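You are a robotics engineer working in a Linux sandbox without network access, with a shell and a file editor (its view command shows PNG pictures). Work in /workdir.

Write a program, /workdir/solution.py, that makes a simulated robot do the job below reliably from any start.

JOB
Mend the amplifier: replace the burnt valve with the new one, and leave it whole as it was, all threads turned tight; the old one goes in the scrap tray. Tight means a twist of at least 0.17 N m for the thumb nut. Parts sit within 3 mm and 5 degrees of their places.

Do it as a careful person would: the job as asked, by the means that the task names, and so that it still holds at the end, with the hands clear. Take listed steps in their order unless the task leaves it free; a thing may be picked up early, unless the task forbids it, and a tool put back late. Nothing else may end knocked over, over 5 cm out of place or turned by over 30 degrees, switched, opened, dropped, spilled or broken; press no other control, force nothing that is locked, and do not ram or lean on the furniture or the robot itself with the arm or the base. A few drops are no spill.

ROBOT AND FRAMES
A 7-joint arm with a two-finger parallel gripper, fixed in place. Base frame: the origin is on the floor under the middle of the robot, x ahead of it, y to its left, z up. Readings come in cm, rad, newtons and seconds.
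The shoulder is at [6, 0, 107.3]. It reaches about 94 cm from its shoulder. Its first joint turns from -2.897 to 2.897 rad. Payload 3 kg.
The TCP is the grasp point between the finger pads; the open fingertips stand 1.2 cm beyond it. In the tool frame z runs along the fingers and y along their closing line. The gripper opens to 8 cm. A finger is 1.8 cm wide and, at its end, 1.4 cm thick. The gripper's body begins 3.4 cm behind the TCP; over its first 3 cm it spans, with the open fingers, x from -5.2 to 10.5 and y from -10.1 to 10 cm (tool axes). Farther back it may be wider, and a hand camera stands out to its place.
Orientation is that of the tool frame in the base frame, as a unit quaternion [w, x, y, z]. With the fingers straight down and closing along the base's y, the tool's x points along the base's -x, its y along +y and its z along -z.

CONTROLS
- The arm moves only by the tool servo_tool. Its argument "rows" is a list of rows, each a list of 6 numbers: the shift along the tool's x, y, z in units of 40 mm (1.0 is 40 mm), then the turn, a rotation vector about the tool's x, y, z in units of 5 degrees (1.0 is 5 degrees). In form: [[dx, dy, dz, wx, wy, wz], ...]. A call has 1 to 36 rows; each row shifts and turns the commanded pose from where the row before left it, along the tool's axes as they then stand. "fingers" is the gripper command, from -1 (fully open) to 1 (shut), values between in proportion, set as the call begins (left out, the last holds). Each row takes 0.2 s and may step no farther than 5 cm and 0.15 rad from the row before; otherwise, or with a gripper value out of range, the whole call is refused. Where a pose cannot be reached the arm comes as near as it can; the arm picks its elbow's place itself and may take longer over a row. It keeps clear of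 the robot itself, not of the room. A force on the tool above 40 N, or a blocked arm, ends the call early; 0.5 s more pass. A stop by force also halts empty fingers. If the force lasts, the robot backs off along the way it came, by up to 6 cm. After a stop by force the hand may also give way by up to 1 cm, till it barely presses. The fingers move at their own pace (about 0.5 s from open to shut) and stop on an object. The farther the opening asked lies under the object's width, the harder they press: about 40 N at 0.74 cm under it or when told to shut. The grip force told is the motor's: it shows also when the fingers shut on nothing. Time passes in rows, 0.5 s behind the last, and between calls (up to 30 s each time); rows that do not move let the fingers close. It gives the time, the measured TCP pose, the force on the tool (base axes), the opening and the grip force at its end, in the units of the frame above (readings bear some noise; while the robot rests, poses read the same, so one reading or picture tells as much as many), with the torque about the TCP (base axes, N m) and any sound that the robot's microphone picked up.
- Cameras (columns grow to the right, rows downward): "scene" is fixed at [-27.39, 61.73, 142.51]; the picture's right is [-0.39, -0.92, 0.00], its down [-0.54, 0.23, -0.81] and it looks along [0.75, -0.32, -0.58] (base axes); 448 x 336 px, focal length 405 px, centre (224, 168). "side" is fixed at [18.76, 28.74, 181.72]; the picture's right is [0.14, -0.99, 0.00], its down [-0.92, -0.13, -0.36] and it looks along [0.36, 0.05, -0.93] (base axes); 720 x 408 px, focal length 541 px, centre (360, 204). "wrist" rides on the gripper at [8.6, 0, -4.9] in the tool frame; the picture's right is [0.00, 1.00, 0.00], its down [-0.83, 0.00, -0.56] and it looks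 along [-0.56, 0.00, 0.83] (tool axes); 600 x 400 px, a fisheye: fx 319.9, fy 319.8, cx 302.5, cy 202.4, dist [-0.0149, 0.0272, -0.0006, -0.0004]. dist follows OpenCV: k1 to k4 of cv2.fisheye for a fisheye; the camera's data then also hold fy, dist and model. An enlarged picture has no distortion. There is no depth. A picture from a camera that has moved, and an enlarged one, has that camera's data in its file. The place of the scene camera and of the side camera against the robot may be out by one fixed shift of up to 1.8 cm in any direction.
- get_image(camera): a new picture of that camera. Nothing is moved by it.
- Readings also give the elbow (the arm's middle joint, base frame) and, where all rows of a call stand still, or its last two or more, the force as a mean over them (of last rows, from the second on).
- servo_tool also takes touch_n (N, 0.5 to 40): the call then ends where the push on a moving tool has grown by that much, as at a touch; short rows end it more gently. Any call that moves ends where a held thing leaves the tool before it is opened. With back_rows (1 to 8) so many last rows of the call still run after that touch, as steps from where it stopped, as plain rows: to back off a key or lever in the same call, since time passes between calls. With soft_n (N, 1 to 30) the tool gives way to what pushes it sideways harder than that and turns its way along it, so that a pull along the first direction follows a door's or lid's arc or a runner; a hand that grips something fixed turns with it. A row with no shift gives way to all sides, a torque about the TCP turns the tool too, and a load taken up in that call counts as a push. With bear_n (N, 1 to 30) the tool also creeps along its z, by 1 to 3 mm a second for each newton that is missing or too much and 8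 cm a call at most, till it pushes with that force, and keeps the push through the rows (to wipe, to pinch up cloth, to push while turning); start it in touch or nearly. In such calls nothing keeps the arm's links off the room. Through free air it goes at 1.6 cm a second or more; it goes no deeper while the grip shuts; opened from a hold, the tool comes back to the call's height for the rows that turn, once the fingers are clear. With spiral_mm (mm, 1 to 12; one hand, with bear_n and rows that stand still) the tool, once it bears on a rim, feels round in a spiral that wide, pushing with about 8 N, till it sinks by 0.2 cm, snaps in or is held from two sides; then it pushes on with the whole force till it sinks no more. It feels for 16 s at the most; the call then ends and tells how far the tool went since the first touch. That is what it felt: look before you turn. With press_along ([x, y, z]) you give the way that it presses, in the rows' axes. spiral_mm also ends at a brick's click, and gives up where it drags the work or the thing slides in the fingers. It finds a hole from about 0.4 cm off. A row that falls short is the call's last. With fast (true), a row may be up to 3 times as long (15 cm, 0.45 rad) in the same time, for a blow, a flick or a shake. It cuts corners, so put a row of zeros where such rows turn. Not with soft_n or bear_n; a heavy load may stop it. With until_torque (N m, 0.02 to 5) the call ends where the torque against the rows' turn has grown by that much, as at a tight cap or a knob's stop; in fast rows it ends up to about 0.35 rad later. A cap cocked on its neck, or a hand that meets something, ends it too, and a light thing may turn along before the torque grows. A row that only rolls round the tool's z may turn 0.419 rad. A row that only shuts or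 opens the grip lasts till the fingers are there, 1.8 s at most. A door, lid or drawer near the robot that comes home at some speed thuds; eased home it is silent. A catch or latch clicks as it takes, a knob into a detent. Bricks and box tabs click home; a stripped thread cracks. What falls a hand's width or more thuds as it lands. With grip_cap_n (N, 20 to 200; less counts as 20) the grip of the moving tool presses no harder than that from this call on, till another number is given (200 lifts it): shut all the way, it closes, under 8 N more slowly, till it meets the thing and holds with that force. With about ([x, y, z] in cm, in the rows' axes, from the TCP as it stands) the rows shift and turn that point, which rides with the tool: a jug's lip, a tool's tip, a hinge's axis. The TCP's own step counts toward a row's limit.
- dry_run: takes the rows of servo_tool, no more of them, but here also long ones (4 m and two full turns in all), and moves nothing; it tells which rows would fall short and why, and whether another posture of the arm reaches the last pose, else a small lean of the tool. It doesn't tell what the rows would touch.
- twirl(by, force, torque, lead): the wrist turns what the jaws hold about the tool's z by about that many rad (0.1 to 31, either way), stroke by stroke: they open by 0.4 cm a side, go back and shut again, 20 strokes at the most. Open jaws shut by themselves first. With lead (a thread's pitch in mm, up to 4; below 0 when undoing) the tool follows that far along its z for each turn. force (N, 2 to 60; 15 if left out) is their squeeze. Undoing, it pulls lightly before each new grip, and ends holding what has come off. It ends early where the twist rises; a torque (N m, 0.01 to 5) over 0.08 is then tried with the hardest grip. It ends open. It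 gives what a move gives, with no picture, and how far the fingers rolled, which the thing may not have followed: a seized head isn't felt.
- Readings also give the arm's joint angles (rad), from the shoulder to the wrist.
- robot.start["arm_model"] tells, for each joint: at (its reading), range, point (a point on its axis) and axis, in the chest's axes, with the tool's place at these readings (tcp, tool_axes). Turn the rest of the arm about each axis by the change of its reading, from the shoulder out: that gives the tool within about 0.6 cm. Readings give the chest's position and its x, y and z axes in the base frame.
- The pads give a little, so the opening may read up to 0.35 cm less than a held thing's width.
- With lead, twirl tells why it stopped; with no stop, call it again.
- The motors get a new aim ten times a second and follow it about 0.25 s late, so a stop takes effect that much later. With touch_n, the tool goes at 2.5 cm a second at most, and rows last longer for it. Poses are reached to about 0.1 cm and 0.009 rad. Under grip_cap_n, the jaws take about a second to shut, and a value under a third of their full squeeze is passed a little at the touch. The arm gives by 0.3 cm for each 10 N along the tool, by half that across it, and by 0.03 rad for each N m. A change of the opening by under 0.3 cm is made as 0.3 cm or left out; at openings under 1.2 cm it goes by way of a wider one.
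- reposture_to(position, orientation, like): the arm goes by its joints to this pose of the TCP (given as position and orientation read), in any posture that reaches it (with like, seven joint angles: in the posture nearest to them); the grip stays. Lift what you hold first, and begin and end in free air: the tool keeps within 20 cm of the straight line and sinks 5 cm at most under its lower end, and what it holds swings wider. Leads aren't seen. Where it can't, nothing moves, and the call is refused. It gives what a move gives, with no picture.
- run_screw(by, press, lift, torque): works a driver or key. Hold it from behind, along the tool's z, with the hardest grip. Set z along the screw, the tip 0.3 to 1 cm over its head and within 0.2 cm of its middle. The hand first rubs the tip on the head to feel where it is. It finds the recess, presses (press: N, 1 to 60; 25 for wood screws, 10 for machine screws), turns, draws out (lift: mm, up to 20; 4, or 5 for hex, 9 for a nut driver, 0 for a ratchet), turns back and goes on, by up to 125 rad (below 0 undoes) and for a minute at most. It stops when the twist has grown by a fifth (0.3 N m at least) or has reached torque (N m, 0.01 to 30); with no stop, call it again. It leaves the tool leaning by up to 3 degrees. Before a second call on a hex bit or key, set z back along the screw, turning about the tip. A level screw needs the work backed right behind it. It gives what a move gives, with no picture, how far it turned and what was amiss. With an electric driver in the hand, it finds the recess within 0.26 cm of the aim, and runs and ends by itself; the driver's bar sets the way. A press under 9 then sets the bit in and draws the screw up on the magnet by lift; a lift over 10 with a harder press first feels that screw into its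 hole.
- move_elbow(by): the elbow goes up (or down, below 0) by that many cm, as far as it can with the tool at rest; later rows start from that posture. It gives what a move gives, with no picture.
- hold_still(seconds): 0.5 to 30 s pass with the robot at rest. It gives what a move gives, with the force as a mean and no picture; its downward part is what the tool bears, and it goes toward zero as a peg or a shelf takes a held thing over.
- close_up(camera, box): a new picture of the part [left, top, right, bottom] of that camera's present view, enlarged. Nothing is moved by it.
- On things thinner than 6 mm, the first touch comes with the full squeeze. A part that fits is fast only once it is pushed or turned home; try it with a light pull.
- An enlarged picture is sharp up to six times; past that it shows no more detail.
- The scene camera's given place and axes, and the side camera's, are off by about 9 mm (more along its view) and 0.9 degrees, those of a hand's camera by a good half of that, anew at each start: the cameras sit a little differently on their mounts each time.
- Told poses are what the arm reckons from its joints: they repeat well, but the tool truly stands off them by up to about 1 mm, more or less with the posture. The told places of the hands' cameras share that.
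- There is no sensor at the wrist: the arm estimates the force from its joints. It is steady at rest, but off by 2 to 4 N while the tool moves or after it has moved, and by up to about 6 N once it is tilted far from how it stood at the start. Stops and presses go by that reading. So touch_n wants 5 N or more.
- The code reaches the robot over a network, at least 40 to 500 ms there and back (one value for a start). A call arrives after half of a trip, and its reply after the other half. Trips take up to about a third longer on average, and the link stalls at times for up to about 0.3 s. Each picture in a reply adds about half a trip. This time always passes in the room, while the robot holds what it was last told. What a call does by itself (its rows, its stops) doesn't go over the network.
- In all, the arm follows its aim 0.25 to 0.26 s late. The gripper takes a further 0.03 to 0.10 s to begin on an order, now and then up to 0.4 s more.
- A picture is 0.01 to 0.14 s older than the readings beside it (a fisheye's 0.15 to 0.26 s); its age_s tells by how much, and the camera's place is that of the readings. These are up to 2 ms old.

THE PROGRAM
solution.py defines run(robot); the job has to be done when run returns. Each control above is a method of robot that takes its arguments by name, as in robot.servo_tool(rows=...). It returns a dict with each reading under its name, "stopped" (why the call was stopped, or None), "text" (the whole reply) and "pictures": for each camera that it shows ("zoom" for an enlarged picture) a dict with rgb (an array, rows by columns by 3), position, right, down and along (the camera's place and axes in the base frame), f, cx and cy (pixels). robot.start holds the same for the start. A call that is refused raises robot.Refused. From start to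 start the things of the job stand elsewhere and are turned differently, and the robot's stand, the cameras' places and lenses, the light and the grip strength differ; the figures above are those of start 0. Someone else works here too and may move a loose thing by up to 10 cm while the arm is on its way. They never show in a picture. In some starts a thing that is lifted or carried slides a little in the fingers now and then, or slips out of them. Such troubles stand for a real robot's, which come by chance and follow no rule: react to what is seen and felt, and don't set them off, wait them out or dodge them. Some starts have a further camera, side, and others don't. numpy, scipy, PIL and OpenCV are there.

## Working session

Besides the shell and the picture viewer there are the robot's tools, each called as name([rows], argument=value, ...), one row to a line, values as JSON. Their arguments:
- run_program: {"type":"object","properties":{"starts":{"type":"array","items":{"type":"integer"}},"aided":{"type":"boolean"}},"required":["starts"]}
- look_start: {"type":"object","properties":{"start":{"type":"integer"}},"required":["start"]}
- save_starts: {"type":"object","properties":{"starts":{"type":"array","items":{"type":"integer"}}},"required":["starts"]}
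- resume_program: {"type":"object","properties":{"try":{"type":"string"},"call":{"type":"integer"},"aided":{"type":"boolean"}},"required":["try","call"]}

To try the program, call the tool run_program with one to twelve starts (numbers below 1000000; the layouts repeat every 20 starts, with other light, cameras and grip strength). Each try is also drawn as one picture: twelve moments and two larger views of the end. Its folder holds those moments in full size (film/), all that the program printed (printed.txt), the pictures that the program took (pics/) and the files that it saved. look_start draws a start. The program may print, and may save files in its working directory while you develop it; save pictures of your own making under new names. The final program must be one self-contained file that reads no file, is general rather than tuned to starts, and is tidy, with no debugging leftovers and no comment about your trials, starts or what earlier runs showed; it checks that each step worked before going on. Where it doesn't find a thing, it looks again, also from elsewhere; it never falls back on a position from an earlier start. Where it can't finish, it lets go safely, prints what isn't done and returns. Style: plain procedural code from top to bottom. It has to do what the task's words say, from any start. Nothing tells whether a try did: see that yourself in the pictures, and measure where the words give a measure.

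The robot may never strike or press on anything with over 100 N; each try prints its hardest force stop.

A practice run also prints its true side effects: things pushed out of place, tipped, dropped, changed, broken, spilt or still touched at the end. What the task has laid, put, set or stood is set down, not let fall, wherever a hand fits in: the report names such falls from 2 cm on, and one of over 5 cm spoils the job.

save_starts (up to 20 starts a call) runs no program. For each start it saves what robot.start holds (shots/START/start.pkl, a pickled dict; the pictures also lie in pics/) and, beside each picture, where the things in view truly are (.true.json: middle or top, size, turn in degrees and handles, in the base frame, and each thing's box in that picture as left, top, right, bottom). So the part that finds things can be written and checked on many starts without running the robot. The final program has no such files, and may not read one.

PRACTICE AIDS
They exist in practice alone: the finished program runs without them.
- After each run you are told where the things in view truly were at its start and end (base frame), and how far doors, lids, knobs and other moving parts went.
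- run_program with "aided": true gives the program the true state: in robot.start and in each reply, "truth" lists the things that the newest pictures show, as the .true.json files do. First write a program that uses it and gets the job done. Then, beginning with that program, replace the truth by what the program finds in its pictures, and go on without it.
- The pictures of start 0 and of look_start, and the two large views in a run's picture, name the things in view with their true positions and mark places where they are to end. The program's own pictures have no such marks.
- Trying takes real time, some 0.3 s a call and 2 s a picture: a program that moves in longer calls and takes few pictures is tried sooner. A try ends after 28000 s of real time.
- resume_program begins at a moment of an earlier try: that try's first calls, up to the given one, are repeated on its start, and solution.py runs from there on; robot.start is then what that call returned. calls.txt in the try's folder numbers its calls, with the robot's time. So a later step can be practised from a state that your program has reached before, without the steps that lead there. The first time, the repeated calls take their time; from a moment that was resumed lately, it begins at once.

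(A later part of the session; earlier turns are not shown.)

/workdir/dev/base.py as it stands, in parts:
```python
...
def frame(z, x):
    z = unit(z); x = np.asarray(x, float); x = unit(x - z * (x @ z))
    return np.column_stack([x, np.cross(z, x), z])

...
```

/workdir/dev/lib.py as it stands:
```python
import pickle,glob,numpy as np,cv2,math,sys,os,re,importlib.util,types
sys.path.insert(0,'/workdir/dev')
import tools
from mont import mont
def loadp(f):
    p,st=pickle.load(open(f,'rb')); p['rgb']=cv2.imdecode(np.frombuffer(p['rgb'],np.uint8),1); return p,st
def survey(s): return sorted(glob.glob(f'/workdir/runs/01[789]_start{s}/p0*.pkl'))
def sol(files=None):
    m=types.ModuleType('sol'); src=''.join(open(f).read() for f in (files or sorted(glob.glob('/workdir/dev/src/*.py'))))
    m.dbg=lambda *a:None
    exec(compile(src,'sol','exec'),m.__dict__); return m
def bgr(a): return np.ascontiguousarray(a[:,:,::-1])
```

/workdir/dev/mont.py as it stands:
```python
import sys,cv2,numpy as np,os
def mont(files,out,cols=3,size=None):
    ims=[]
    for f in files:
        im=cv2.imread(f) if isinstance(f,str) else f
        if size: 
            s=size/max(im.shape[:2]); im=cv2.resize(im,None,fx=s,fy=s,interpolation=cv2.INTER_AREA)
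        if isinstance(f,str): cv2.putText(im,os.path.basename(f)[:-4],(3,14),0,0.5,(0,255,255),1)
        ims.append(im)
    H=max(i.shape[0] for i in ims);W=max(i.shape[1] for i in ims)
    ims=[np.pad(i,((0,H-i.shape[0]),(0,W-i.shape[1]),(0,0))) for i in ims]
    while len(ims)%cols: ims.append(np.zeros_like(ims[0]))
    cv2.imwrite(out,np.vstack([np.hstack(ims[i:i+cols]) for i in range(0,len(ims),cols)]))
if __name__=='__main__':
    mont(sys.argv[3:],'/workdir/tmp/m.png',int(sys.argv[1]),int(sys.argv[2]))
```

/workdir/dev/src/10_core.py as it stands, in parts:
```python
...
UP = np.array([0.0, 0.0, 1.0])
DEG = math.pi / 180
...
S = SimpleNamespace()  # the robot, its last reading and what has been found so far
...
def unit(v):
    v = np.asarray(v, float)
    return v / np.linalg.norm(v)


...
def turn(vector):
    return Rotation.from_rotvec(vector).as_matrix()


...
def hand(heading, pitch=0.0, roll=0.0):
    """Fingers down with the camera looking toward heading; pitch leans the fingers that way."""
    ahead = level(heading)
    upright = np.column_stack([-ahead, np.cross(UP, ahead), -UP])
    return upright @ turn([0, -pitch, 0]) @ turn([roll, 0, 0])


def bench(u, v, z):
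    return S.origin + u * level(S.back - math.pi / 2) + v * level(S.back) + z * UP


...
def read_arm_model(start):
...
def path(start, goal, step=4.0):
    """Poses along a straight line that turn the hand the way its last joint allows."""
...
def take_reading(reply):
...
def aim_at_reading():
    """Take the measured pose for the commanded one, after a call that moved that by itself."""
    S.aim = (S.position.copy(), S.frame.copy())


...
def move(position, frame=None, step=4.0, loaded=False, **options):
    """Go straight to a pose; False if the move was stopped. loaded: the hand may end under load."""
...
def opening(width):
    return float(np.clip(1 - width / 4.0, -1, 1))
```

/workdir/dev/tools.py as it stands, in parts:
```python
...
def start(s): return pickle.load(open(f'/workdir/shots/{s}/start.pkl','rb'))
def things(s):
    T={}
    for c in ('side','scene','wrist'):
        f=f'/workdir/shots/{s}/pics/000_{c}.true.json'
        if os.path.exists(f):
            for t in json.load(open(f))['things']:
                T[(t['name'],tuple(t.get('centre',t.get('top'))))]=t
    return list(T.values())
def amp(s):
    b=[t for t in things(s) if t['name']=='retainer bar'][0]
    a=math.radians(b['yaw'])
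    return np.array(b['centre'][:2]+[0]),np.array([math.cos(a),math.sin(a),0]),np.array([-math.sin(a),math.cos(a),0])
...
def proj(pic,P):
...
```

View /workdir/tmp/m.png

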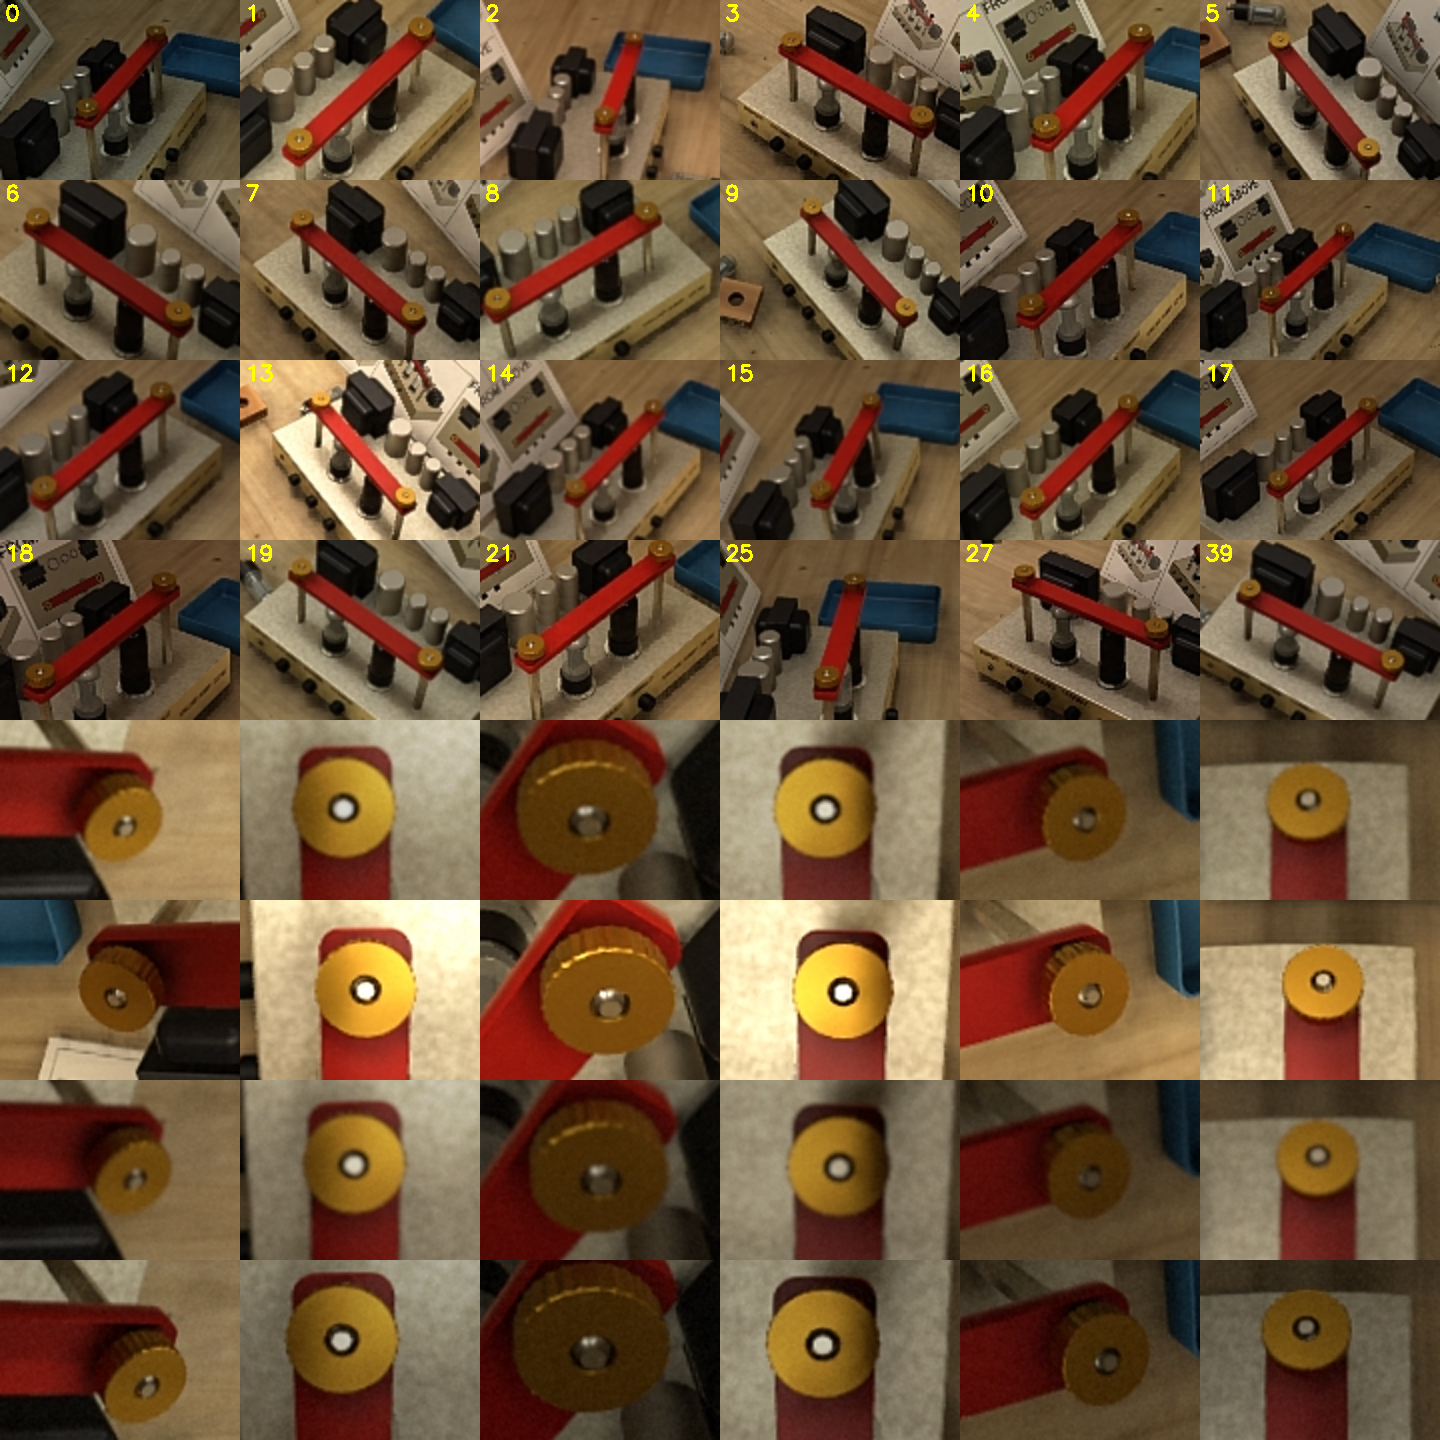

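```bash
cd /workdir && python3 - <<'EOF'
import sys; sys.path.insert(0,'dev')
from lib import *
from collections import defaultdict
D=defaultdict(list); N=defaultdict(list)
def col(p,P):
    q=np.round(tools.proj(p,P)).astype(int)
    if not(3<q[0]<597 and 3<q[1]<397): return None
    return p['rgb'][q[1]-1:q[1]+2,q[0]-1:q[0]+2].reshape(-1,3).mean(0)
def ch(c): return np.array([np.log((c[0]+4)/(c[1]+4)),np.log((c[2]+4)/(c[1]+4)),np.log(c[1]+4)])
for s in range(20):
    o,u,v=tools.amp(s); F=survey(s); W=lambda a,b,z:o+a*u+b*v+[0,0,z]
    T=sum([loadp(f)[1]['truth'] for f in F],[]); val=[t for t in T if t['name']=='valve' and t['tilt']>45][0]; hol=[t for t in T if t['name']=='valve holder'][0]
    d=np.array([math.cos(math.radians(val['yaw']-90)),math.sin(math.radians(val['yaw']-90)),0]); vc=np.array(val['centre']); hy=math.radians(hol['yaw']); hd=np.array([math.cos(hy),math.sin(hy),0])
    p0=loadp(F[0])[0]; ref=np.median([ch(c) for c in [col(p0,W(a,b,74)) for a in range(5,35,2) for b in (-17,-15,-13,-11)] if c is not None],0)
    D['ref'].append(ref)
    for i,L in ((0,[('bar',W(3,0,88.9)),('chassis',W(12,-3,79.5)),('tray',W(26,-1,74.4)),('table',W(18,-12,74)),('leaflet',W(0,16.5,75.5))]),(1,[('bar',W(-3,0,88.9)),('nut',W(9.2,.8,90.2))]),(2,[('barflat',W(-4,0,88.9)),('nutflat',W(-9.2,.8,90.2))]),(3,[('nut',W(-9.2,.8,90.2))]),(7,[('tray',W(26,-1,74.4)),('table',W(19,-12,74)),('floor',W(15,-32,74))]),(8,[('table',W(-38,-10,74)),('table',W(-40,5,74))]),(9,[('holder',np.array(hol['centre'])+[0,0,1.1]+2.1*hd),('bore',np.array(hol['centre'])+[0,0,1.1]),('glass',vc-2*d+[0,0,1]),('glass',vc-.2*d+[0,0,1]),('base',vc+2.1*d+[0,0,1])])):
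        p=loadp(F[i])[0]
        for n,P in L:
            c=col(p,P)
            if c is not None: D[n].append(ch(c)); N[n].append(ch(c)-ref)
for n in D:
    f=lambda A:' '.join('%5.2f..%5.2f..%5.2f |'%tuple(np.percentile(np.array(A)[:,k],[3,50,97])) for k in range(3))
    print('%8s'%n,f(D[n]),'  rel ',f(N[n]) if N[n] else '')
EOF
```

```text
     ref  0.21.. 0.25.. 0.28 | -0.51..-0.45..-0.40 |  4.23.. 4.42.. 4.74 |   rel  
     bar  1.41.. 1.53.. 1.74 | -0.46..-0.33..-0.23 |  2.77.. 3.38.. 3.80 |   rel   1.18.. 1.29.. 1.51 |  0.03.. 0.13.. 0.19 | -1.65..-1.05..-0.73 |
 chassis  0.06.. 0.10.. 0.14 | -0.27..-0.22..-0.16 |  4.73.. 4.88.. 5.19 |   rel  -0.17..-0.15..-0.13 |  0.20.. 0.23.. 0.26 |  0.37.. 0.51.. 0.65 |
    tray -0.66..-0.52..-0.38 |  0.16.. 0.23.. 0.28 |  3.91.. 4.11.. 4.49 |   rel  -0.89..-0.78..-0.64 |  0.65.. 0.68.. 0.72 | -0.47..-0.27..-0.02 |
   table  0.16.. 0.23.. 0.30 | -0.53..-0.43..-0.34 |  3.99.. 4.64.. 5.15 |   rel  -0.06..-0.02.. 0.03 | -0.07.. 0.03.. 0.10 | -0.33.. 0.15.. 0.67 |
 leaflet  0.07.. 0.18.. 0.24 | -0.43..-0.32..-0.17 |  4.35.. 4.57.. 4.93 |   rel  -0.16..-0.06..-0.03 |  0.05.. 0.11.. 0.30 | -0.04.. 0.22.. 0.41 |
     nut  0.18.. 0.47.. 0.55 | -1.74..-1.54..-0.25 |  3.59.. 3.98.. 4.70 |   rel  -0.07.. 0.22.. 0.29 | -1.28..-1.08.. 0.17 | -0.71..-0.42.. 0.27 |
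 barflat  1.72.. 1.86.. 1.95 | -0.51..-0.41..-0.28 |  2.49.. 2.86.. 3.17 |   rel   1.49.. 1.60.. 1.71 | -0.06.. 0.05.. 0.14 | -1.83..-1.53..-1.40 |
 nutflat  0.14.. 0.30.. 0.37 | -1.26..-1.14..-0.38 |  4.60.. 4.95.. 5.29 |   rel  -0.08.. 0.04.. 0.10 | -0.80..-0.70.. 0.07 |  0.20.. 0.60.. 0.77 |
  holder  0.37.. 0.40.. 0.57 | -0.76..-0.51..-0.42 |  3.33.. 4.39.. 4.78 |   rel   0.11.. 0.16.. 0.33 | -0.31..-0.06.. 0.04 | -1.00.. 0.01.. 0.31 |
    bore  0.24.. 0.31.. 0.75 | -0.66..-0.34..-0.21 |  2.33.. 3.69.. 4.23 |   rel  -0.01.. 0.06.. 0.48 | -0.22.. 0.12.. 0.23 | -2.01..-0.67..-0.26 |
   glass  0.03.. 0.07.. 0.14 | -0.22..-0.15..-0.10 |  4.22.. 4.42.. 4.94 |   rel  -0.22..-0.18..-0.14 |  0.24.. 0.30.. 0.36 | -0.40.. 0.06.. 0.33 |
    base  0.06.. 0.15.. 0.24 | -0.22..-0.15..-0.06 |  3.03.. 3.57.. 4.16 |   rel  -0.18..-0.09..-0.03 |  0.26.. 0.31.. 0.39 | -1.48..-0.93..-0.22 |
```

```bash
cd /workdir && cat > dev/src/20_camera.py <<'EOF'


# ---------------------------------------------------------------- pictures

def view_of(picture):
    """A picture with its camera, and with colour measures that do not depend on brightness."""
    logs = np.log(cv2.GaussianBlur(picture["rgb"].astype(np.float32), (0, 0), 0.7) + 4)
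    return SimpleNamespace(
        position=np.array(picture["position"], float),
        axes=np.array([picture["right"], picture["down"], picture["along"]], float),
        focal=np.array([picture["f"], picture.get("fy", picture["f"])], float),
        centre=np.array([picture["cx"], picture["cy"]], float),
        dist=picture.get("dist"), size=np.array(logs.shape[1::-1]),
        warm=logs[..., 0] - logs[..., 1], cool=logs[..., 2] - logs[..., 1], light=logs[..., 1].copy())


def corrected(view, frame, error):
    """The view from where the wrist camera truly sits; error is its shift and turn in the tool frame."""
    view = SimpleNamespace(**vars(view))
    view.position = view.position + frame @ error[:3]
    view.axes = view.axes @ turn(frame @ error[3:]).T
    return view


def bent(view, angle):
    return angle * np.polyval([*view.dist[::-1], 1.0], angle ** 2)


def project(view, points):
    """Pixels (column, row) at which points are seen."""
    seen = (points - view.position) @ view.axes.T
    off = np.maximum(np.hypot(seen[..., 0], seen[..., 1]), 1e-9)
    if view.dist is None:
        scale = 1 / np.maximum(seen[..., 2], 1e-3)
    else:
        scale = bent(view, np.arctan2(off, seen[..., 2])) / off
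    return view.centre + view.focal * seen[..., :2] * scale[..., None]


def ray(view, pixel):
    flat = (np.asarray(pixel, float) - view.centre) / view.focal
    off = max(np.linalg.norm(flat), 1e-9)
    angle = math.atan(off)
    if view.dist is not None:
        angles = np.linspace(0, 1.5, 600)
        angle = np.interp(off, bent(view, angles), angles)
    return np.array([*(flat / off * math.sin(angle)), math.cos(angle)]) @ view.axes


def at_height(view, pixel, z):
    way = ray(view, pixel)
    return view.position + way * (z - view.position[2]) / way[2]


def sample(view, image, points):
    """An image's values where points are seen; NaN outside the picture."""
    pixels = project(view, points)
    return ndimage.map_coordinates(image, [pixels[..., 1], pixels[..., 0]], order=1, cval=np.nan)


def ramp(values, low, high):
    return np.clip((values - low) / (high - low), 0, 1)


def red(view):
    return ramp(view.warm, 0.55, 1.05)


def brass(view):
    return ramp(-view.cool, 0.65, 1.0) * ramp(view.warm, 1.0, 0.7)


def blobs(mask, least):
    """The connected parts of a mask that have at least so many cells, as arrays of (row, column)."""
    labels, _ = ndimage.label(mask)
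    parts = [np.argwhere(labels[box] == i + 1) + [box[0].start, box[1].start]
             for i, box in enumerate(ndimage.find_objects(labels))]
    return sorted((part for part in parts if len(part) >= least), key=len, reverse=True)


def ring(radius, count=24):
    angles = np.arange(count) * 2 * math.pi / count
    return radius * np.column_stack([np.cos(angles), np.sin(angles), 0 * angles])


def square(half, step):
    """A level grid of offsets."""
    ticks = np.arange(-half, half + step / 2, step)
    return np.stack([*np.meshgrid(ticks, ticks, indexing="ij"), np.zeros((len(ticks),) * 2)], axis=-1)
EOF
cat > tmp/t1.py <<'EOF'
import sys; sys.path.insert(0,'dev')
from lib import *
m=sol(); globals().update({k:v for k,v in vars(m).items() if not k.startswith('__')})
STUD_GAP=18.4
def nut_pairs(view):
    spots=[part.mean(axis=0)[::-1] for part in blobs(brass(view)>0.5,6)[:30]]
    bar=red(view); found=[]
    for i,a in enumerate(spots):
        for b in spots[:i]:
            line=a+np.linspace(0.2,0.8,13)[:,None]*(b-a)
            wide=max(3,int(np.linalg.norm(b-a)/7))
            share=ndimage.maximum_filter(bar,wide)[line[:,1].astype(int),line[:,0].astype(int)].mean()
            if share<0.8 or max(ray(view,a)[2],ray(view,b)[2])>-0.1: continue
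            near=[at_height(view,p,view.position[2]-1) for p in (a,b)]
            z=view.position[2]-STUD_GAP/np.linalg.norm(near[0]-near[1])
            if 70<z<105: found.append(np.array([at_height(view,p,z) for p in (a,b)]))
    return found
for s in range(40):
    st=tools.start(s); o,u,v=tools.amp(s); row='%2d'%s
    for c in ('scene','side','wrist'):
        F=nut_pairs(view_of(st['pictures'][c]))
        row+='  %s:'%c+' '.join('%s %.0f'%(np.round(f.mean(0)-o-[0,0,89.7],1),math.degrees(math.asin(unit(f[0]-f[1])@v))) for f in F).ljust(24)
    if s<20:
        F=nut_pairs(view_of(loadp(survey(s)[0])[0]))
        row+='  ov:'+' '.join('%s %.1f'%(np.round(f.mean(0)-o-[0,0,89.7],1),math.degrees(math.asin(unit(f[0]-f[1])@v))) for f in F).ljust(24)
    print(row)
EOF
python3 tmp/t1.py
```

```text
 0  scene:[-1.3 -0.2  2.8] 1        side:[-0.1  0.2  3. ] -0       wrist:                          ov:[-0.6  0.1  0.8] 0.6    
 1  scene:[-0.3 -1.3 -1.4] -0       side:                          wrist:[-0.5 -0.5  0.6] 0 [-6.3  6.2  9.8] 40  ov:[-0.4 -0.3  0.4] -0.5   
 2  scene:[-0.6 -2.2  0.8] 1        side:[ 0.7 -1.1  1.1] 0 [-0.  -1.6  1.8] -4  wrist:[ 0.3 -0.1 -0.2] -0       ov:[ 0.4  0.2 -0.4] -0.2   
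 3  scene:[ 1.  -1.3  2.5] 1        side:[-0.2  0.   1.6] 0        wrist:[-1.4 -0.6  2.5] 0        ov:[ 0.1 -0.7  1.6] 0.6 [-5.6 -4.8 11.8] -29.5
 4  scene:[-1.2 -1.3  1.3] -1       side:                          wrist:[-0.1 -0.1  0.1] 0        ov:[ 0. -0.  0.] 0.5 [-5.9 -5.7 11.9] 24.9
 5  scene:[-1.7 -0.2  1.1] 1        side:[-1.  -0.2  2.3] -0       wrist:[-0.4  0.1  0.9] -0       ov:[-0.2  0.3  0.7] -0.0 [-6.7  5.2 12.6] 28.1 [-4.4  6.  11.3] -29.4 [-6.4  5.8 13.2] -25.3
 6  scene:[-1.7 -0.9  1. ] -1       side:[-0.3  0.1 -0.4] 0        wrist:[-0.8  0.2  0.8] -1       ov:[-0.8 -0.4  0.9] 1.0    
 7  scene:[-1.2  0.8  1.8] -0       side:[ 0.2 -0.5  1.4] -0       wrist:[-0.6  0.1  0.2] -1       ov:[-0.2  0.1  0.1] -0.6 [-1.5 -0.4 -2.7] -14.2
 8  scene:[-0.1  2.6  1.5] -1       side:                          wrist:                          ov:[ 0.5  0.  -0.1] -0.6   
 9  scene:[1.6 0.5 1.9] 1           side:                          wrist:[-0.1 -0.1 -0.5] -1       ov:[-0.2 -0.2  0.1] -0.4   
10  scene:[-2.9  0.1  2.7] 0        side:[-1.1  2.5  1. ] -0       wrist:                          ov:[-0.8 -0.4  0.3] 0.4    
11  scene:[-25.4 -16.7 -19.6] -22 [-44.2  -6.6   6.2] 25 [-1.6  1.7  2.1] -2 [-47.8  -5.2  10.9] 23 [1.  1.9 0.6] 2 [-49.8  -3.9  13.7] 25  side:[-0.9 -0.   0.8] 0        wrist:[-0.1 -0.6 -0.4] 0        ov:[ 0.3 -0.2 -0.4] -0.0 [-10.5  -3.2  14.4] -0.6 [-11.6  -4.3  14.7] -9.1 [-5.  -2.3  5.9] -7.4 [-11.4  -3.6  15.2] -3.0 [-11.2  -3.8  14.5] -28.4
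12  scene:[-0.   1.4  1. ] 0        side:                          wrist:                          ov:[-0.5  0.2 -0.7] 0.3    
13  scene:[-0.3 -1.1  1.1] -1       side:[-0.5 -0.9  0.9] -0       wrist:[-0.4 -0.2 -1. ] -0 [-25.7   9.8  14.6] 25  ov:[-0.  -0.3 -0.5] 0.2    
14  scene:[-45.2 -16.6  15. ] -63 [-1.8 -1.9  0.8] -1 [-32.2 -21.7  -2.5] 61 [-44.  -16.8  13.9] 71 [-37.7 -18.6   4.7] -59 [-0.6 -1.6  0.1] 3 [-41.2 -17.2   9.6] -62 [-42.2 -16.9  11. ] -64  side:[-0.2  0.5  0.8] 1        wrist:[ 0.4 -0.4  0.9] -0       ov:[0.6 0.6 0.4] 0.2       
15  scene:[ 0.7 -1.1 -0.8] -1       side:[-0.1  1.8  0.7] -0       wrist:[-26.8 -41.2  11.7] 4 [-27.7 -39.3   4.7] -20 [-23.9 -41.    9. ] 5 [-28.8 -39.8   4.9] 13 [-23.6 -30.1  -3.9] -23 [-25.9 -52.2  -1.1] 80 [-28.4 -39.9   5.6] -9 [-26.5 -36.5   0.9] -20 [-25.7 -36.7  -2.9] -11 [-27.8 -37.1   1.1] -12 [-28.6 -52.1   5.9] -71 [-20.5 -26.4  -7.2] -9 [-24.5 -34.5  -6.2] -8 [-26.9 -35.2  -1.4] -10  ov:[-0.2 -0.9  1.6] -0.6   
16  scene:[-0.4 -0.1 -0.2] -2       side:[-0.3 -0.8  1.1] 1 [-1.9 -1.4  4.5] -3  wrist:[-0.5 -0.4  1.1] -1       ov:[0.2 0.1 0.3] -0.0      
17  scene:[-1.2 -0.2  1.8] 0        side:[0.8 0.3 0.9] 0           wrist:[ 0.4 -0.3 -0.3] 1        ov:[ 0.7  0.4 -0.8] -0.0   
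18  scene:[-0.8  2.8  1.7] 0        side:[-0.6  0.4  1.9] 1        wrist:[-0.8 -0.1  0.7] 2        ov:[-0.2  0.1  0.4] -0.3   
19  scene:[-0.9  0.4  3.4] -0       side:[-0.4 -0.5  2.3] 0        wrist:                          ov:[0.2 0.1 0.6] 0.6       
20  scene:[1.3 1.3 0.9] 0           side:[-0.5  0.3  1.4] 1        wrist:                        
21  scene:[ 0.1 -0.1  3.6] -0 [-21.4  27.9   0.3] -74  side:[-0.6 -2.9  5.4] -2       wrist:[-0.1 -0.1  0. ] -0 [-8.8 11.3 14.6] -19
22  scene:[-0.4  0.7  0.6] 2        side:                          wrist:[ 0.4  0.1 -0.4] -2     
23  scene:[-43.    2.7   4.9] 5 [-1.1  1.1  3.2] -1 [-0.9  1.7  3.4] 3  side:[ 0.9 -0.3  0.6] 0        wrist:[-0.8 -0.2  0.6] -0     
24  scene:[-0.6 -0.7 -0.3] -0       side:[-0.2 -0.4  1.2] -1       wrist:[-0.4  0.2 -0.8] 0      
25  scene:[0.9 1.4 0.8] 1           side:[-0.4  0.9  2.2] -0       wrist:                        
26  scene:[-0.9  1.4  2.9] 1        side:[-0.5 -0.7  1.7] 0        wrist:[-0.5  0.1 -0. ] -1     
27  scene:[-0.5 -0.4  3.9] -0       side:[0.1 1.3 2. ] 0           wrist:[ 0.  -0.1  0.3] 1      
28  scene:[ 0.2 -0.4  0.9] 0 [-26.5 -21.9   8.4] -78  side:[-0.9  0.3 -0.6] -1       wrist:[-0.1 -0.5 -0.7] -0 [-32.4 -53.   10. ] -68 [-34.3 -55.2   7.7] -59 [-32.7 -50.6  12. ] -63 [-32.9 -51.4  11.3] 63 [-34.2 -54.    8.8] 58 [ -3.1 -37.9 -11.7] -17
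29  scene:[-1.  -1.7  1. ] -1 [-31.9 -32.1   7.2] 66  side:                          wrist:                        
30  scene:[-0.1 -1.4  3.9] -0 [ 0.3 -0.8  3.6] 4  side:[-0.8  1.   2.1] 0 [-1.5  0.4  3.5] -3  wrist:                        
31  scene:[-1.9 -1.7  3.4] 0        side:[-0.3  0.5  0.9] -1       wrist:[ 0.  -0.6 -0. ] -1 [-13.7  -3.8  12. ] -7 [-12.2  -3.7  10.5] -8 [-24.2 -25.2  12.4] 85
32  scene:[-0.4 -0.2  3.5] 1        side:[0.5 0.2 0.3] -0          wrist:[-0.3  0.2 -0.1] -1 [-15.4 -34.2  -0.5] 75 [-14.2 -34.6  -2.6] -75
33  scene:[0.1 0.2 1.7] 1           side:[-0.9 -1.8  0.2] 1 [-1.4 -2.8  1.7] -2  wrist:[-0.1 -0.4 -0.3] -0 [-10.5   1.3  11.1] 28
34  scene:[-0.1 -1.5  3. ] 1        side:[-0.7 -0.8  0.2] -1       wrist:[-0.5 -0.7  0.3] -1 [-25.4  13.2  13.2] 29
35  scene:[-1.2 -0.3  2.2] 0        side:[0.1 0.1 1. ] 0           wrist:[-1.9  0.2  1.1] 0      
36  scene:[-1.3 -0.8  3.9] 1        side:[ 0.4 -0.1  1. ] 0        wrist:[-0.8 -0.   0. ] -1     
37  scene:[-1.2  0.3  1.7] 0        side:[-0.1 -0.8  1.4] -0       wrist:[-0.3  0.2  0.8] 0      
38  scene:[-0.4 -0.6  2.1] 0        side:[ 0.6 -0.9  1.7] -0       wrist:[-1.7 -1.3 -0.1] -3     
39  scene:[-0.3  0.6  1.2] -1       side:                          wrist:                        
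```

```bash
cd /workdir && cat > tmp/t2.py <<'EOF'
import sys; sys.path.insert(0,'dev')
from lib import *
m=sol(); globals().update({k:v for k,v in vars(m).items() if not k.startswith('__')})
STUD_GAP=18.4
def nut_centre(view, guess, reach=1.2):
    yellow=brass(view)
    grid=guess+square(reach+1.3,0.05)
    patch=np.nan_to_num(sample(view,yellow,grid))
    radius=np.linalg.norm(square(1.3,0.05),axis=-1)
    face,hole=(radius>0.5)&(radius<1.1),radius<0.3
    fit=cv2.matchTemplate(patch.astype(np.float32),(face/face.sum()-hole/hole.sum()).astype(np.float32),cv2.TM_CCORR)
    i,j=np.unravel_index(fit.argmax(),fit.shape)
    if fit[i,j]<0.6: return None
    centre=grid[i+26,j+26]
    for _ in range(2):
        near=centre+square(0.65,0.025)
        cool=sample(view,view.cool,near); r=np.linalg.norm(near-centre,axis=-1)
        rim=np.median(cool[(r>0.55)&(r<0.65)])
        weight=ramp(cool,rim+0.2,rim+0.5)*(r<0.6)
        if not weight.sum()>0: return None
        centre=(near*weight[...,None]).sum(axis=(0,1))/weight.sum()
    return project(view,centre)
def calibrate(seen,nuts):
    def misfit(x):
        nuts=np.column_stack([x[6:10].reshape(2,2),[x[10]]*2])
        off=[]
        for view,frame,k,pixel in seen:
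            v=corrected(view,frame,x[:6]); d=nuts[k]-v.position
            off.extend(np.cross(ray(v,pixel),d)/0.04)
        return [*off,*(x[:3]/0.5),*(x[3:6]/0.01)]
    r=least_squares(misfit,[0]*6+[*nuts[:,:2].ravel(),nuts[0,2]],loss='soft_l1',x_scale=[1]*3+[.05]*3+[1]*5)
    return r.x[:6],np.column_stack([r.x[6:10].reshape(2,2),[r.x[10]]*2]),r.fun[:-6]*0.04
C={}
for s in range(20):
    o,u,v=tools.amp(s); T=tools.things(s)
    N=sorted([np.array(t['centre']) for t in T if t['name']=='thumb nut'],key=lambda p:p@u); 
    o=np.mean([t['centre'] for t in T if t['name'] in('thumb nut','retainer bar','burnt valve') or t['name']=='valve' and t['tilt']<45],0)*[1,1,0]
    nuts=np.array([o-9.2*u,o+9.2*u])+[0,0,90.2]; seen=[]
    for f in survey(s)[:7]:
        p,st=loadp(f); view=view_of(p)
        for k in (0,1):
            px=nut_centre(view,nuts[k])
            if px is not None: seen.append((view,st['frame'],k,px))
    e,n,res=calibrate(seen,nuts); C[s]=(e,n)
    B=np.array([u,v,UP]).T
    print(s,len(seen),np.round(e[:3],2),np.round(e[3:]/DEG,2),'err',np.round((n-nuts)@B,2).ravel()[[0,1,3,4,5]],'gap %.2f rms %.3f max %.3f'%(np.linalg.norm(n[0]-n[1]),res.std(),abs(res).max()))
pickle.dump(C,open('tmp/calib.pkl','wb'))
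EOF
python3 tmp/t2.py
```

```text
0 14 [-0.23 -0.64  1.05] [-0.1  -0.45 -0.38] err [ 0.04 -0.01 -0.06 -0.06 -0.15] gap 18.30 rms 0.015 max 0.037
1 14 [-0.24  0.38  0.52] [-0.16 -0.08 -0.14] err [-0.03  0.01 -0.02 -0.06 -0.13] gap 18.41 rms 0.014 max 0.032
2 13 [ 0.12  0.06 -0.46] [-0.09  0.34 -0.03] err [ 0.03 -0.01 -0.06 -0.01  0.03] gap 18.32 rms 0.018 max 0.052
3 12 [-0.6   0.33  1.6 ] [-0.4   0.31 -0.01] err [ 0.01  0.08  0.06 -0.1  -0.22] gap 18.45 rms 0.029 max 0.082
4 14 [-0.15 -0.12  0.01] [-0.2  -0.01 -0.29] err [-0.03  0.02 -0.09  0.02 -0.12] gap 18.34 rms 0.019 max 0.051
5 14 [-0.36 -0.11  0.83] [-0.33 -0.23  0.47] err [-0.04  0.05 -0.06 -0.1  -0.18] gap 18.38 rms 0.022 max 0.053
6 14 [-0.77 -0.21  0.85] [ 0.42 -0.07 -0.14] err [-0.04  0.02  0.08 -0.11 -0.16] gap 18.52 rms 0.026 max 0.066
7 14 [-0.19 -0.18  0.09] [-0.29 -0.06 -0.14] err [-0.09  0.03  0.04 -0.08 -0.24] gap 18.53 rms 0.034 max 0.107
8 14 [ 0.25 -0.11 -0.01] [-1.1  -0.08  0.17] err [-0.12 -0.03 -0.07 -0.04 -0.12] gap 18.45 rms 0.028 max 0.070
9 13 [-0.09  0.26  0.31] [ 0.21 -0.8   0.21] err [-0.09 -0.01 -0.09 -0.09 -0.  ] gap 18.40 rms 0.023 max 0.070
10 14 [-0.53 -0.51  0.81] [-0.49 -0.85 -0.2 ] err [-0.15  0.11 -0.07  0.   -0.39] gap 18.48 rms 0.030 max 0.118
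11 14 [-0.03  0.07 -0.11] [-0.38 -0.29 -0.45] err [ 0.08 -0.01 -0.13  0.14 -0.15] gap 18.20 rms 0.023 max 0.077
12 13 [-0.41 -0.25  0.02] [ 0.3  -0.43 -0.24] err [-0.01 -0.06 -0.34  0.14 -0.22] gap 18.07 rms 0.041 max 0.109
13 13 [-0.03  0.01 -0.25] [-0.38 -0.72  0.17] err [-0.03 -0.05 -0.07 -0.06 -0.06] gap 18.35 rms 0.030 max 0.091
14 13 [ 0.48 -0.06  0.36] [-0.34  0.37 -0.17] err [-0.15  0.02 -0.17  0.11 -0.03] gap 18.37 rms 0.027 max 0.068
15 11 [-0.49  0.47  1.84] [ 0.05 -0.81 -0.19] err [-0.06 -0.   -0.13 -0.04 -0.13] gap 18.33 rms 0.039 max 0.131
16 14 [0.19 0.11 0.32] [ 0.07 -0.19  0.21] err [ 0.06  0.01  0.09  0.03 -0.06] gap 18.42 rms 0.031 max 0.132
17 14 [ 0.51  0.13 -0.75] [-0.14  0.3  -0.18] err [-0.12 -0.01 -0.    0.05 -0.26] gap 18.52 rms 0.030 max 0.094
18 14 [-0.18  0.03  0.72] [ 0.19 -0.45  0.13] err [-0.05 -0.03 -0.05 -0.07 -0.14] gap 18.40 rms 0.015 max 0.061
19 14 [ 0.06 -0.13  0.68] [ 0.27 -0.09 -0.19] err [-0.09 -0.04 -0.06 -0.01 -0.26] gap 18.43 rms 0.019 max 0.062
```

```bash
cd /workdir && python3 - <<'EOF'
src=open('tmp/t2.py').read()
src=src.replace("v=corrected(view,frame,x[:6]); d=","v=corrected(view,frame,x[:6]); v.focal=v.focal*(1+x[11]); v.centre=v.centre+x[12:14]; d=").replace("return [*off,*(x[:3]/0.5),*(x[3:6]/0.01)]","return [*off,*(x[:3]/0.8),*(x[3:6]/0.01),x[11]/FS,*(x[12:14]/CS),(np.linalg.norm(nuts[0]-nuts[1])-18.4)/GS]").replace("nuts[0,2]],loss","nuts[0,2],0,0,0],loss").replace("+[1]*5)","+[1]*5+[.05,5,5])").replace("r.fun[:-6]*0.04","r.fun[:-10]*0.04").replace("return r.x[:6],","return np.r_[r.x[:6],r.x[11:]],").replace("np.round(e[3:]/DEG,2)","np.round(e[3:6]/DEG,2),np.round(e[6]*100,2),e[7:].round(1)").replace("pickle.dump","#").replace("STUD_GAP=18.4","FS,CS,GS=map(float,sys.argv[1:])")
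open('tmp/t3.py','w').write(src)
EOF
python3 tmp/t3.py 0.05 0.01 10; python3 tmp/t3.py 0.05 10 10 | cut -c40-
```

```text
0 14 [-0.2  -0.65  1.01] [-0.12 -0.46 -0.42] 0.47 [-0. -0.] err [ 0.06 -0.01 -0.08 -0.05 -0.16] gap 18.27 rms 0.014 max 0.034
1 14 [-0.2   0.37  0.47] [-0.16 -0.08 -0.17] 0.53 [-0. -0.] err [-0.02  0.01 -0.04 -0.05 -0.15] gap 18.38 rms 0.013 max 0.031
2 13 [ 0.17  0.05 -0.54] [-0.1   0.34 -0.08] 0.47 [0. 0.] err [ 0.02 -0.02 -0.05  0.    0.03] gap 18.32 rms 0.018 max 0.053
3 12 [-0.64  0.35  1.66] [-0.38  0.29  0.03] -0.52 [-0.  0.] err [-0.01  0.09  0.08 -0.11 -0.21] gap 18.48 rms 0.029 max 0.079
4 14 [-0.08 -0.14 -0.09] [-0.21  0.   -0.35] 0.82 [-0. -0.] err [-0.01  0.02 -0.11  0.03 -0.14] gap 18.30 rms 0.017 max 0.041
5 14 [-0.31 -0.14  0.77] [-0.35 -0.23  0.4 ] 0.75 [-0. -0.] err [-0.01  0.05 -0.1  -0.09 -0.2 ] gap 18.32 rms 0.022 max 0.062
6 14 [-0.77 -0.21  0.86] [ 0.41 -0.07 -0.15] 0.15 [ 0. -0.] err [-0.02  0.02  0.07 -0.11 -0.17] gap 18.49 rms 0.026 max 0.065
7 14 [-0.19 -0.18  0.1 ] [-0.29 -0.07 -0.15] 0.02 [-0. -0.] err [-0.08  0.03  0.03 -0.08 -0.24] gap 18.52 rms 0.034 max 0.109
8 14 [ 0.3  -0.12 -0.08] [-1.1  -0.08  0.14] 0.59 [-0. -0.] err [-0.1  -0.03 -0.09 -0.03 -0.13] gap 18.41 rms 0.028 max 0.083
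9 13 [-0.05  0.25  0.26] [ 0.21 -0.8   0.18] 0.68 [ 0. -0.] err [-0.06 -0.   -0.11 -0.08 -0.03] gap 18.35 rms 0.022 max 0.067
10 14 [-0.55 -0.51  0.85] [-0.5  -0.86 -0.2 ] -0.09 [-0. -0.] err [-0.14  0.11 -0.08  0.   -0.4 ] gap 18.46 rms 0.030 max 0.118
11 14 [ 0.02  0.06 -0.19] [-0.38 -0.28 -0.52] 0.58 [-0. -0.] err [ 0.09 -0.02 -0.14  0.16 -0.15] gap 18.18 rms 0.022 max 0.085
12 13 [-0.36 -0.3  -0.12] [ 0.22 -0.37 -0.34] 1.53 [ 0. -0.] err [ 0.07 -0.06 -0.43  0.15 -0.21] gap 17.90 rms 0.041 max 0.127
13 13 [-0.    0.   -0.32] [-0.39 -0.68  0.15] 0.33 [-0. -0.] err [-0.02 -0.05 -0.08 -0.06 -0.05] gap 18.34 rms 0.030 max 0.084
14 13 [ 0.5  -0.07  0.34] [-0.35  0.36 -0.16] 0.34 [-0.  0.] err [-0.13  0.02 -0.19  0.11 -0.05] gap 18.34 rms 0.027 max 0.075
15 11 [-0.5   0.48  1.88] [ 0.05 -0.82 -0.16] 0.03 [-0. -0.] err [-0.04  0.01 -0.14 -0.04 -0.15] gap 18.30 rms 0.038 max 0.128
16 14 [0.22 0.1  0.28] [ 0.07 -0.19  0.18] 0.41 [ 0. -0.] err [ 0.08  0.01  0.07  0.04 -0.07] gap 18.40 rms 0.031 max 0.137
17 14 [ 0.41  0.16 -0.61] [-0.13  0.29 -0.08] -1.31 [-0.  0.] err [-0.17  0.    0.05  0.03 -0.24] gap 18.62 rms 0.030 max 0.111
18 14 [-0.12  0.02  0.66] [ 0.19 -0.46  0.08] 0.77 [ 0. -0.] err [-0.02 -0.04 -0.07 -0.06 -0.17] gap 18.35 rms 0.014 max 0.047
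19 14 [ 0.05 -0.13  0.71] [ 0.27 -0.1  -0.17] -0.16 [ 0. -0.] err [-0.09 -0.04 -0.06 -0.01 -0.26] gap 18.43 rms 0.019 max 0.064
0.3 ] 0.28 [-1.3 -2.4] err [ 0.05 -0.02 -0.06 -0.05 -0.16] gap 18.29 rms 0.014 max 0.031
0.06] 0.48 [-1.2 -0.7] err [-0.02  0.01 -0.04 -0.05 -0.15] gap 18.38 rms 0.013 max 0.028
0.08] 0.6 [0.  1.6] err [ 0.03 -0.02 -0.06  0.    0.03] gap 18.31 rms 0.018 max 0.056
0.11] -0.32 [-0.8  1.7] err [ 0.01  0.09  0.06 -0.11 -0.21] gap 18.45 rms 0.029 max 0.081
0.25] 0.79 [-1.1 -0.4] err [-0.01  0.01 -0.11  0.03 -0.14] gap 18.30 rms 0.018 max 0.040
0.41] 0.63 [-0.1 -1.4] err [-0.02  0.05 -0.09 -0.09 -0.2 ] gap 18.33 rms 0.022 max 0.062
0.29] -0.04 [ 1.6 -1.5] err [-0.03  0.02  0.07 -0.11 -0.17] gap 18.50 rms 0.026 max 0.070
2] -0.26 [-2.1 -3.5] err [-0.09  0.02  0.04 -0.07 -0.23] gap 18.54 rms 0.033 max 0.108
0.2 ] 0.42 [-0.9 -2.3] err [-0.11 -0.03 -0.07 -0.02 -0.13] gap 18.44 rms 0.028 max 0.083
0.13] 0.33 [ 0.5 -4.1] err [-0.08 -0.01 -0.09 -0.08 -0.02] gap 18.39 rms 0.022 max 0.070
-0.2 ] -0.36 [-0.2 -3.3] err [-0.15  0.11 -0.07  0.   -0.39] gap 18.48 rms 0.031 max 0.119
-0.19] 0.52 [-3.5 -0.8] err [ 0.08 -0.02 -0.14  0.16 -0.14] gap 18.18 rms 0.022 max 0.085
-0.39] 1.45 [ 0.5 -0.7] err [ 0.06 -0.06 -0.42  0.15 -0.2 ] gap 17.91 rms 0.041 max 0.130
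 0.25] -0.07 [-1.1 -4.4] err [-0.04 -0.05 -0.06 -0.06 -0.05] gap 18.38 rms 0.029 max 0.085
 0.01] 0.51 [-1.9  1.1] err [-0.12  0.02 -0.2   0.11 -0.04] gap 18.31 rms 0.028 max 0.080
-0.04] -0.23 [-1.7 -3.1] err [-0.06 -0.   -0.12 -0.03 -0.12] gap 18.34 rms 0.039 max 0.144
 0.24 [ 0.6 -1.7] err [ 0.07  0.01  0.08  0.03 -0.07] gap 18.41 rms 0.031 max 0.134
03] -1.18 [-1.3  1.4] err [-0.16 -0.    0.04  0.03 -0.24] gap 18.61 rms 0.030 max 0.109
02] 0.51 [ 0.7 -3. ] err [-0.03 -0.04 -0.06 -0.06 -0.17] gap 18.38 rms 0.013 max 0.044
-0.18] -0.23 [ 0.1 -0.8] err [-0.1  -0.04 -0.06 -0.01 -0.26] gap 18.44 rms 0.019 max 0.064
```

```bash
cd /workdir && python3 - <<'EOF'
src=open('tmp/t2.py').read().replace("for s in range(20):","for s in (12,10,7,16):").replace("pickle.dump","#")
src+='''
    i=0
    for f in survey(s)[:7]:
        p,st=loadp(f); row='%s age %.2f q%s'%(np.round(st['frame'].T@(p['position']-st['position']),2),p['age_s'],np.round(st['reading']['joint angles'],1))
        for view,frame,k,pixel in seen:
            if np.allclose(view.position,p['position']):
                row+='  n%d %s'%(k,np.round((at_height(corrected(view,frame,e),pixel,n[0,2])-n[k])@B,2)[:2])
        print('   ',row)
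'''
src=src.replace("#(C,open('tmp/calib.pkl','wb'))","")
exec(src)
EOF
```

```text
12 13 [-0.41 -0.25  0.02] [ 0.3  -0.43 -0.24] err [-0.01 -0.06 -0.34  0.14 -0.22] gap 18.07 rms 0.041 max 0.109
    [ 8.58  0.02 -4.86] age 0.24 q[ 0.6  0.3  0.1  1.6 -0.   1.2 -0.1]  n0 [-0.03 -0.03]  n1 [ 0.03 -0.  ]
    [ 8.58  0.03 -4.78] age 0.26 q[ 0.6  0.6  0.1  1.4 -0.1  1.1 -0.1]  n0 [0.06 0.07]  n1 [0.07 0.08]
    [ 8.63 -0.02 -4.85] age 0.24 q[ 0.8  0.6 -0.1  1.4  0.1  1.2  1.4]  n0 [-0.    0.03]  n1 [-0.09 -0.01]
    [ 8.65 -0.05 -4.82] age 0.23 q[ 1.   0.5 -0.2  1.6 -0.3  0.8  1.2]  n0 [-0.07 -0.11]
    [ 8.57  0.02 -4.84] age 0.24 q[ 0.4  0.7  0.3  1.3 -0.2  1.2 -1.7]  n0 [-0.23  0.02]  n1 [-0.08 -0.03]
    [ 8.58  0.   -4.82] age 0.23 q[ 0.3  0.7  0.5  1.4 -0.4  1.2 -2.8]  n0 [0.07 0.02]  n1 [-0.    0.04]
    [ 8.59 -0.01 -4.87] age 0.25 q[ 0.6  0.6  0.2  1.4 -0.6  1.2 -1.3]  n0 [-0.   -0.01]  n1 [ 0.05 -0.05]
10 14 [-0.53 -0.51  0.81] [-0.49 -0.85 -0.2 ] err [-0.15  0.11 -0.07  0.   -0.39] gap 18.48 rms 0.030 max 0.118
    [ 8.63  0.01 -4.82] age 0.25 q[ 0.1 -0.2  0.4  2.2  0.1  1.1 -0.4]  n0 [ 0.05 -0.01]  n1 [-0.   -0.07]
    [ 8.65  0.01 -4.81] age 0.26 q[ 0.1  0.2  0.4  2.1 -0.1  0.9 -0.2]  n0 [0.03 0.04]  n1 [-0.06  0.02]
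    [ 8.61 -0.01 -4.86] age 0.25 q[ 0.3  0.2  0.3  2.  -0.1  0.9  1.4]  n0 [-0.01 -0.01]  n1 [-0.    0.05]
    [ 8.66 -0.02 -4.88] age 0.23 q[ 0.4  0.1  0.3  2.2 -0.5  0.6  1.3]  n0 [-0.01 -0.03]  n1 [0.09 0.03]
    [ 8.55 -0.   -4.85] age 0.26 q[-0.   0.2  0.5  2.  -0.1  1.  -1.8]  n0 [-0.03 -0.05]  n1 [0.08 0.08]
    [ 8.57 -0.   -4.83] age 0.23 q[-0.1  0.2  0.7  2.  -0.2  1.  -2.9]  n0 [-0.03  0.04]  n1 [-0.01 -0.03]
    [ 8.58  0.01 -4.82] age 0.24 q[ 0.2  0.2  0.5  2.1 -0.6  1.  -1.3]  n0 [-0.03 -0.01]  n1 [ 0.01 -0.03]
7 14 [-0.19 -0.18  0.09] [-0.29 -0.06 -0.14] err [-0.09  0.03  0.04 -0.08 -0.24] gap 18.53 rms 0.034 max 0.107
    [ 8.6  -0.01 -4.85] age 0.24 q[-0.2  0.3 -1.   1.8  0.3  1.2 -0.5]  n0 [ 0.05 -0.03]  n1 [-0.03 -0.06]
    [ 8.69 -0.   -4.81] age 0.22 q[-0.4  0.6 -0.8  1.6  0.5  1.1 -0.6]  n0 [ 0.01 -0.09]  n1 [-0.04 -0.13]
    [ 8.57 -0.03 -4.85] age 0.25 q[-0.2  0.8 -1.1  1.5  0.7  1.3  1. ]  n0 [ 0.04 -0.02]  n1 [0.01 0.01]
    [ 8.61  0.01 -4.81] age 0.24 q[ 0.   0.8 -1.1  1.8  0.6  0.8  0.6]  n0 [0.02 0.05]  n1 [-0.01  0.12]
    [ 8.62  0.02 -4.84] age 0.24 q[-0.7  0.6 -0.5  1.5  0.3  1.2 -2.1]  n0 [-0.08  0.  ]  n1 [ 0.   -0.01]
    [ 8.55  0.03 -4.87] age 0.26 q[-0.8  0.5 -0.3  1.5  0.2  1.1 -3.2]  n0 [-0.    0.01]  n1 [ 0.03 -0.04]
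    [ 8.5  -0.04 -4.89] age 0.25 q[-0.3  0.5 -0.7  1.7 -0.1  1.  -1.7]  n0 [-0.05  0.04]  n1 [-0.03  0.06]
16 14 [0.19 0.11 0.32] [ 0.07 -0.19  0.21] err [ 0.06  0.01  0.09  0.03 -0.06] gap 18.42 rms 0.031 max 0.132
    [ 8.59 -0.   -4.83] age 0.20 q[ 0.4  0.1  0.3  1.9 -0.   1.2 -0.1]  n0 [-0.02  0.03]  n1 [-0.03 -0.08]
    [ 8.55  0.01 -4.8 ] age 0.20 q[ 0.5  0.4  0.3  1.7 -0.1  1.  -0. ]  n0 [ 0.03 -0.04]  n1 [0.1  0.17]
    [ 8.59  0.02 -4.82] age 0.17 q[ 0.7  0.4  0.1  1.7 -0.   1.1  1.6]  n0 [ 0.05 -0.06]  n1 [-0.02 -0.04]
    [ 8.59  0.04 -4.83] age 0.20 q[ 0.8  0.4  0.   1.8 -0.5  0.8  1.4]  n0 [0.02 0.03]  n1 [0.01 0.02]
    [ 8.59 -0.07 -4.86] age 0.18 q[ 0.2  0.5  0.5  1.6 -0.2  1.1 -1.6]  n0 [-0.02  0.01]  n1 [ 0.01 -0.01]
    [ 8.62 -0.02 -4.85] age 0.19 q[ 0.1  0.5  0.7  1.7 -0.4  1.1 -2.7]  n0 [0.04 0.04]  n1 [-0.01  0.06]
    [ 8.53 -0.06 -4.86] age 0.20 q[ 0.5  0.5  0.4  1.6 -0.7  1.2 -1.2]  n0 [-0.04 -0.01]  n1 [-0.01 -0.03]
```

```bash
cd /workdir && cat dev/src/10_core.py > solution.py
cat >> solution.py <<'EOF'

def run(robot):
    S.robot, S.holding, S.heard = robot, None, ""
    take_reading(robot.start); aim_at_reading(); read_arm_model(robot.start)
    b = [t for t in robot.start["truth"] if t["name"] == "retainer bar"][0]
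    S.origin = np.array(b["centre"][:2] + [0.0]); S.back = b["yaw"] * DEG + math.pi / 2
    A = S.back
    move(S.position * [1, 1, 0] + UP * 112)
    for (u, v, z), a, pitch in (((0, -8, 110), 0, 0), ((0, -1, 99), 0, 0), ((-3.4, 0, 101), -90, 0), ((-6, 0, 98), -60, 20), ((3.4, 0, 101), 90, 0), ((0, 0, 100), 160, 0), ((-3, 0, 101), 90, -25)):
        move(bench(u, v, z), hand(A + a * DEG, pitch * DEG))
        for k in range(3):
            take_reading(robot.hold_still(seconds=0.5))
        robot.get_image(camera="wrist")
    for a, w in ((0, 8), (90, 8), (45, 3), (135, 3)):
        move(bench(0, -12, 98), hand(A + a * DEG), fingers=opening(w))
        take_reading(robot.hold_still(seconds=1))
        p = robot.start["pictures"]["scene"]
        d = S.position + 7 * UP - np.array(p["position"])
        c = np.array([p["cx"], p["cy"]]) + p["f"] * np.array([d @ p["right"], d @ p["down"]]) / (d @ p["along"])
        h = 15 * p["f"] / (d @ p["along"])
        robot.close_up(camera="scene", box=[int(max(0, c[0] - h)), int(max(0, c[1] - h)), int(min(447, c[0] + h)), int(min(335, c[1] + h))])
EOF
cat dev/debug.py >> solution.py
```

```text
(no output)
```

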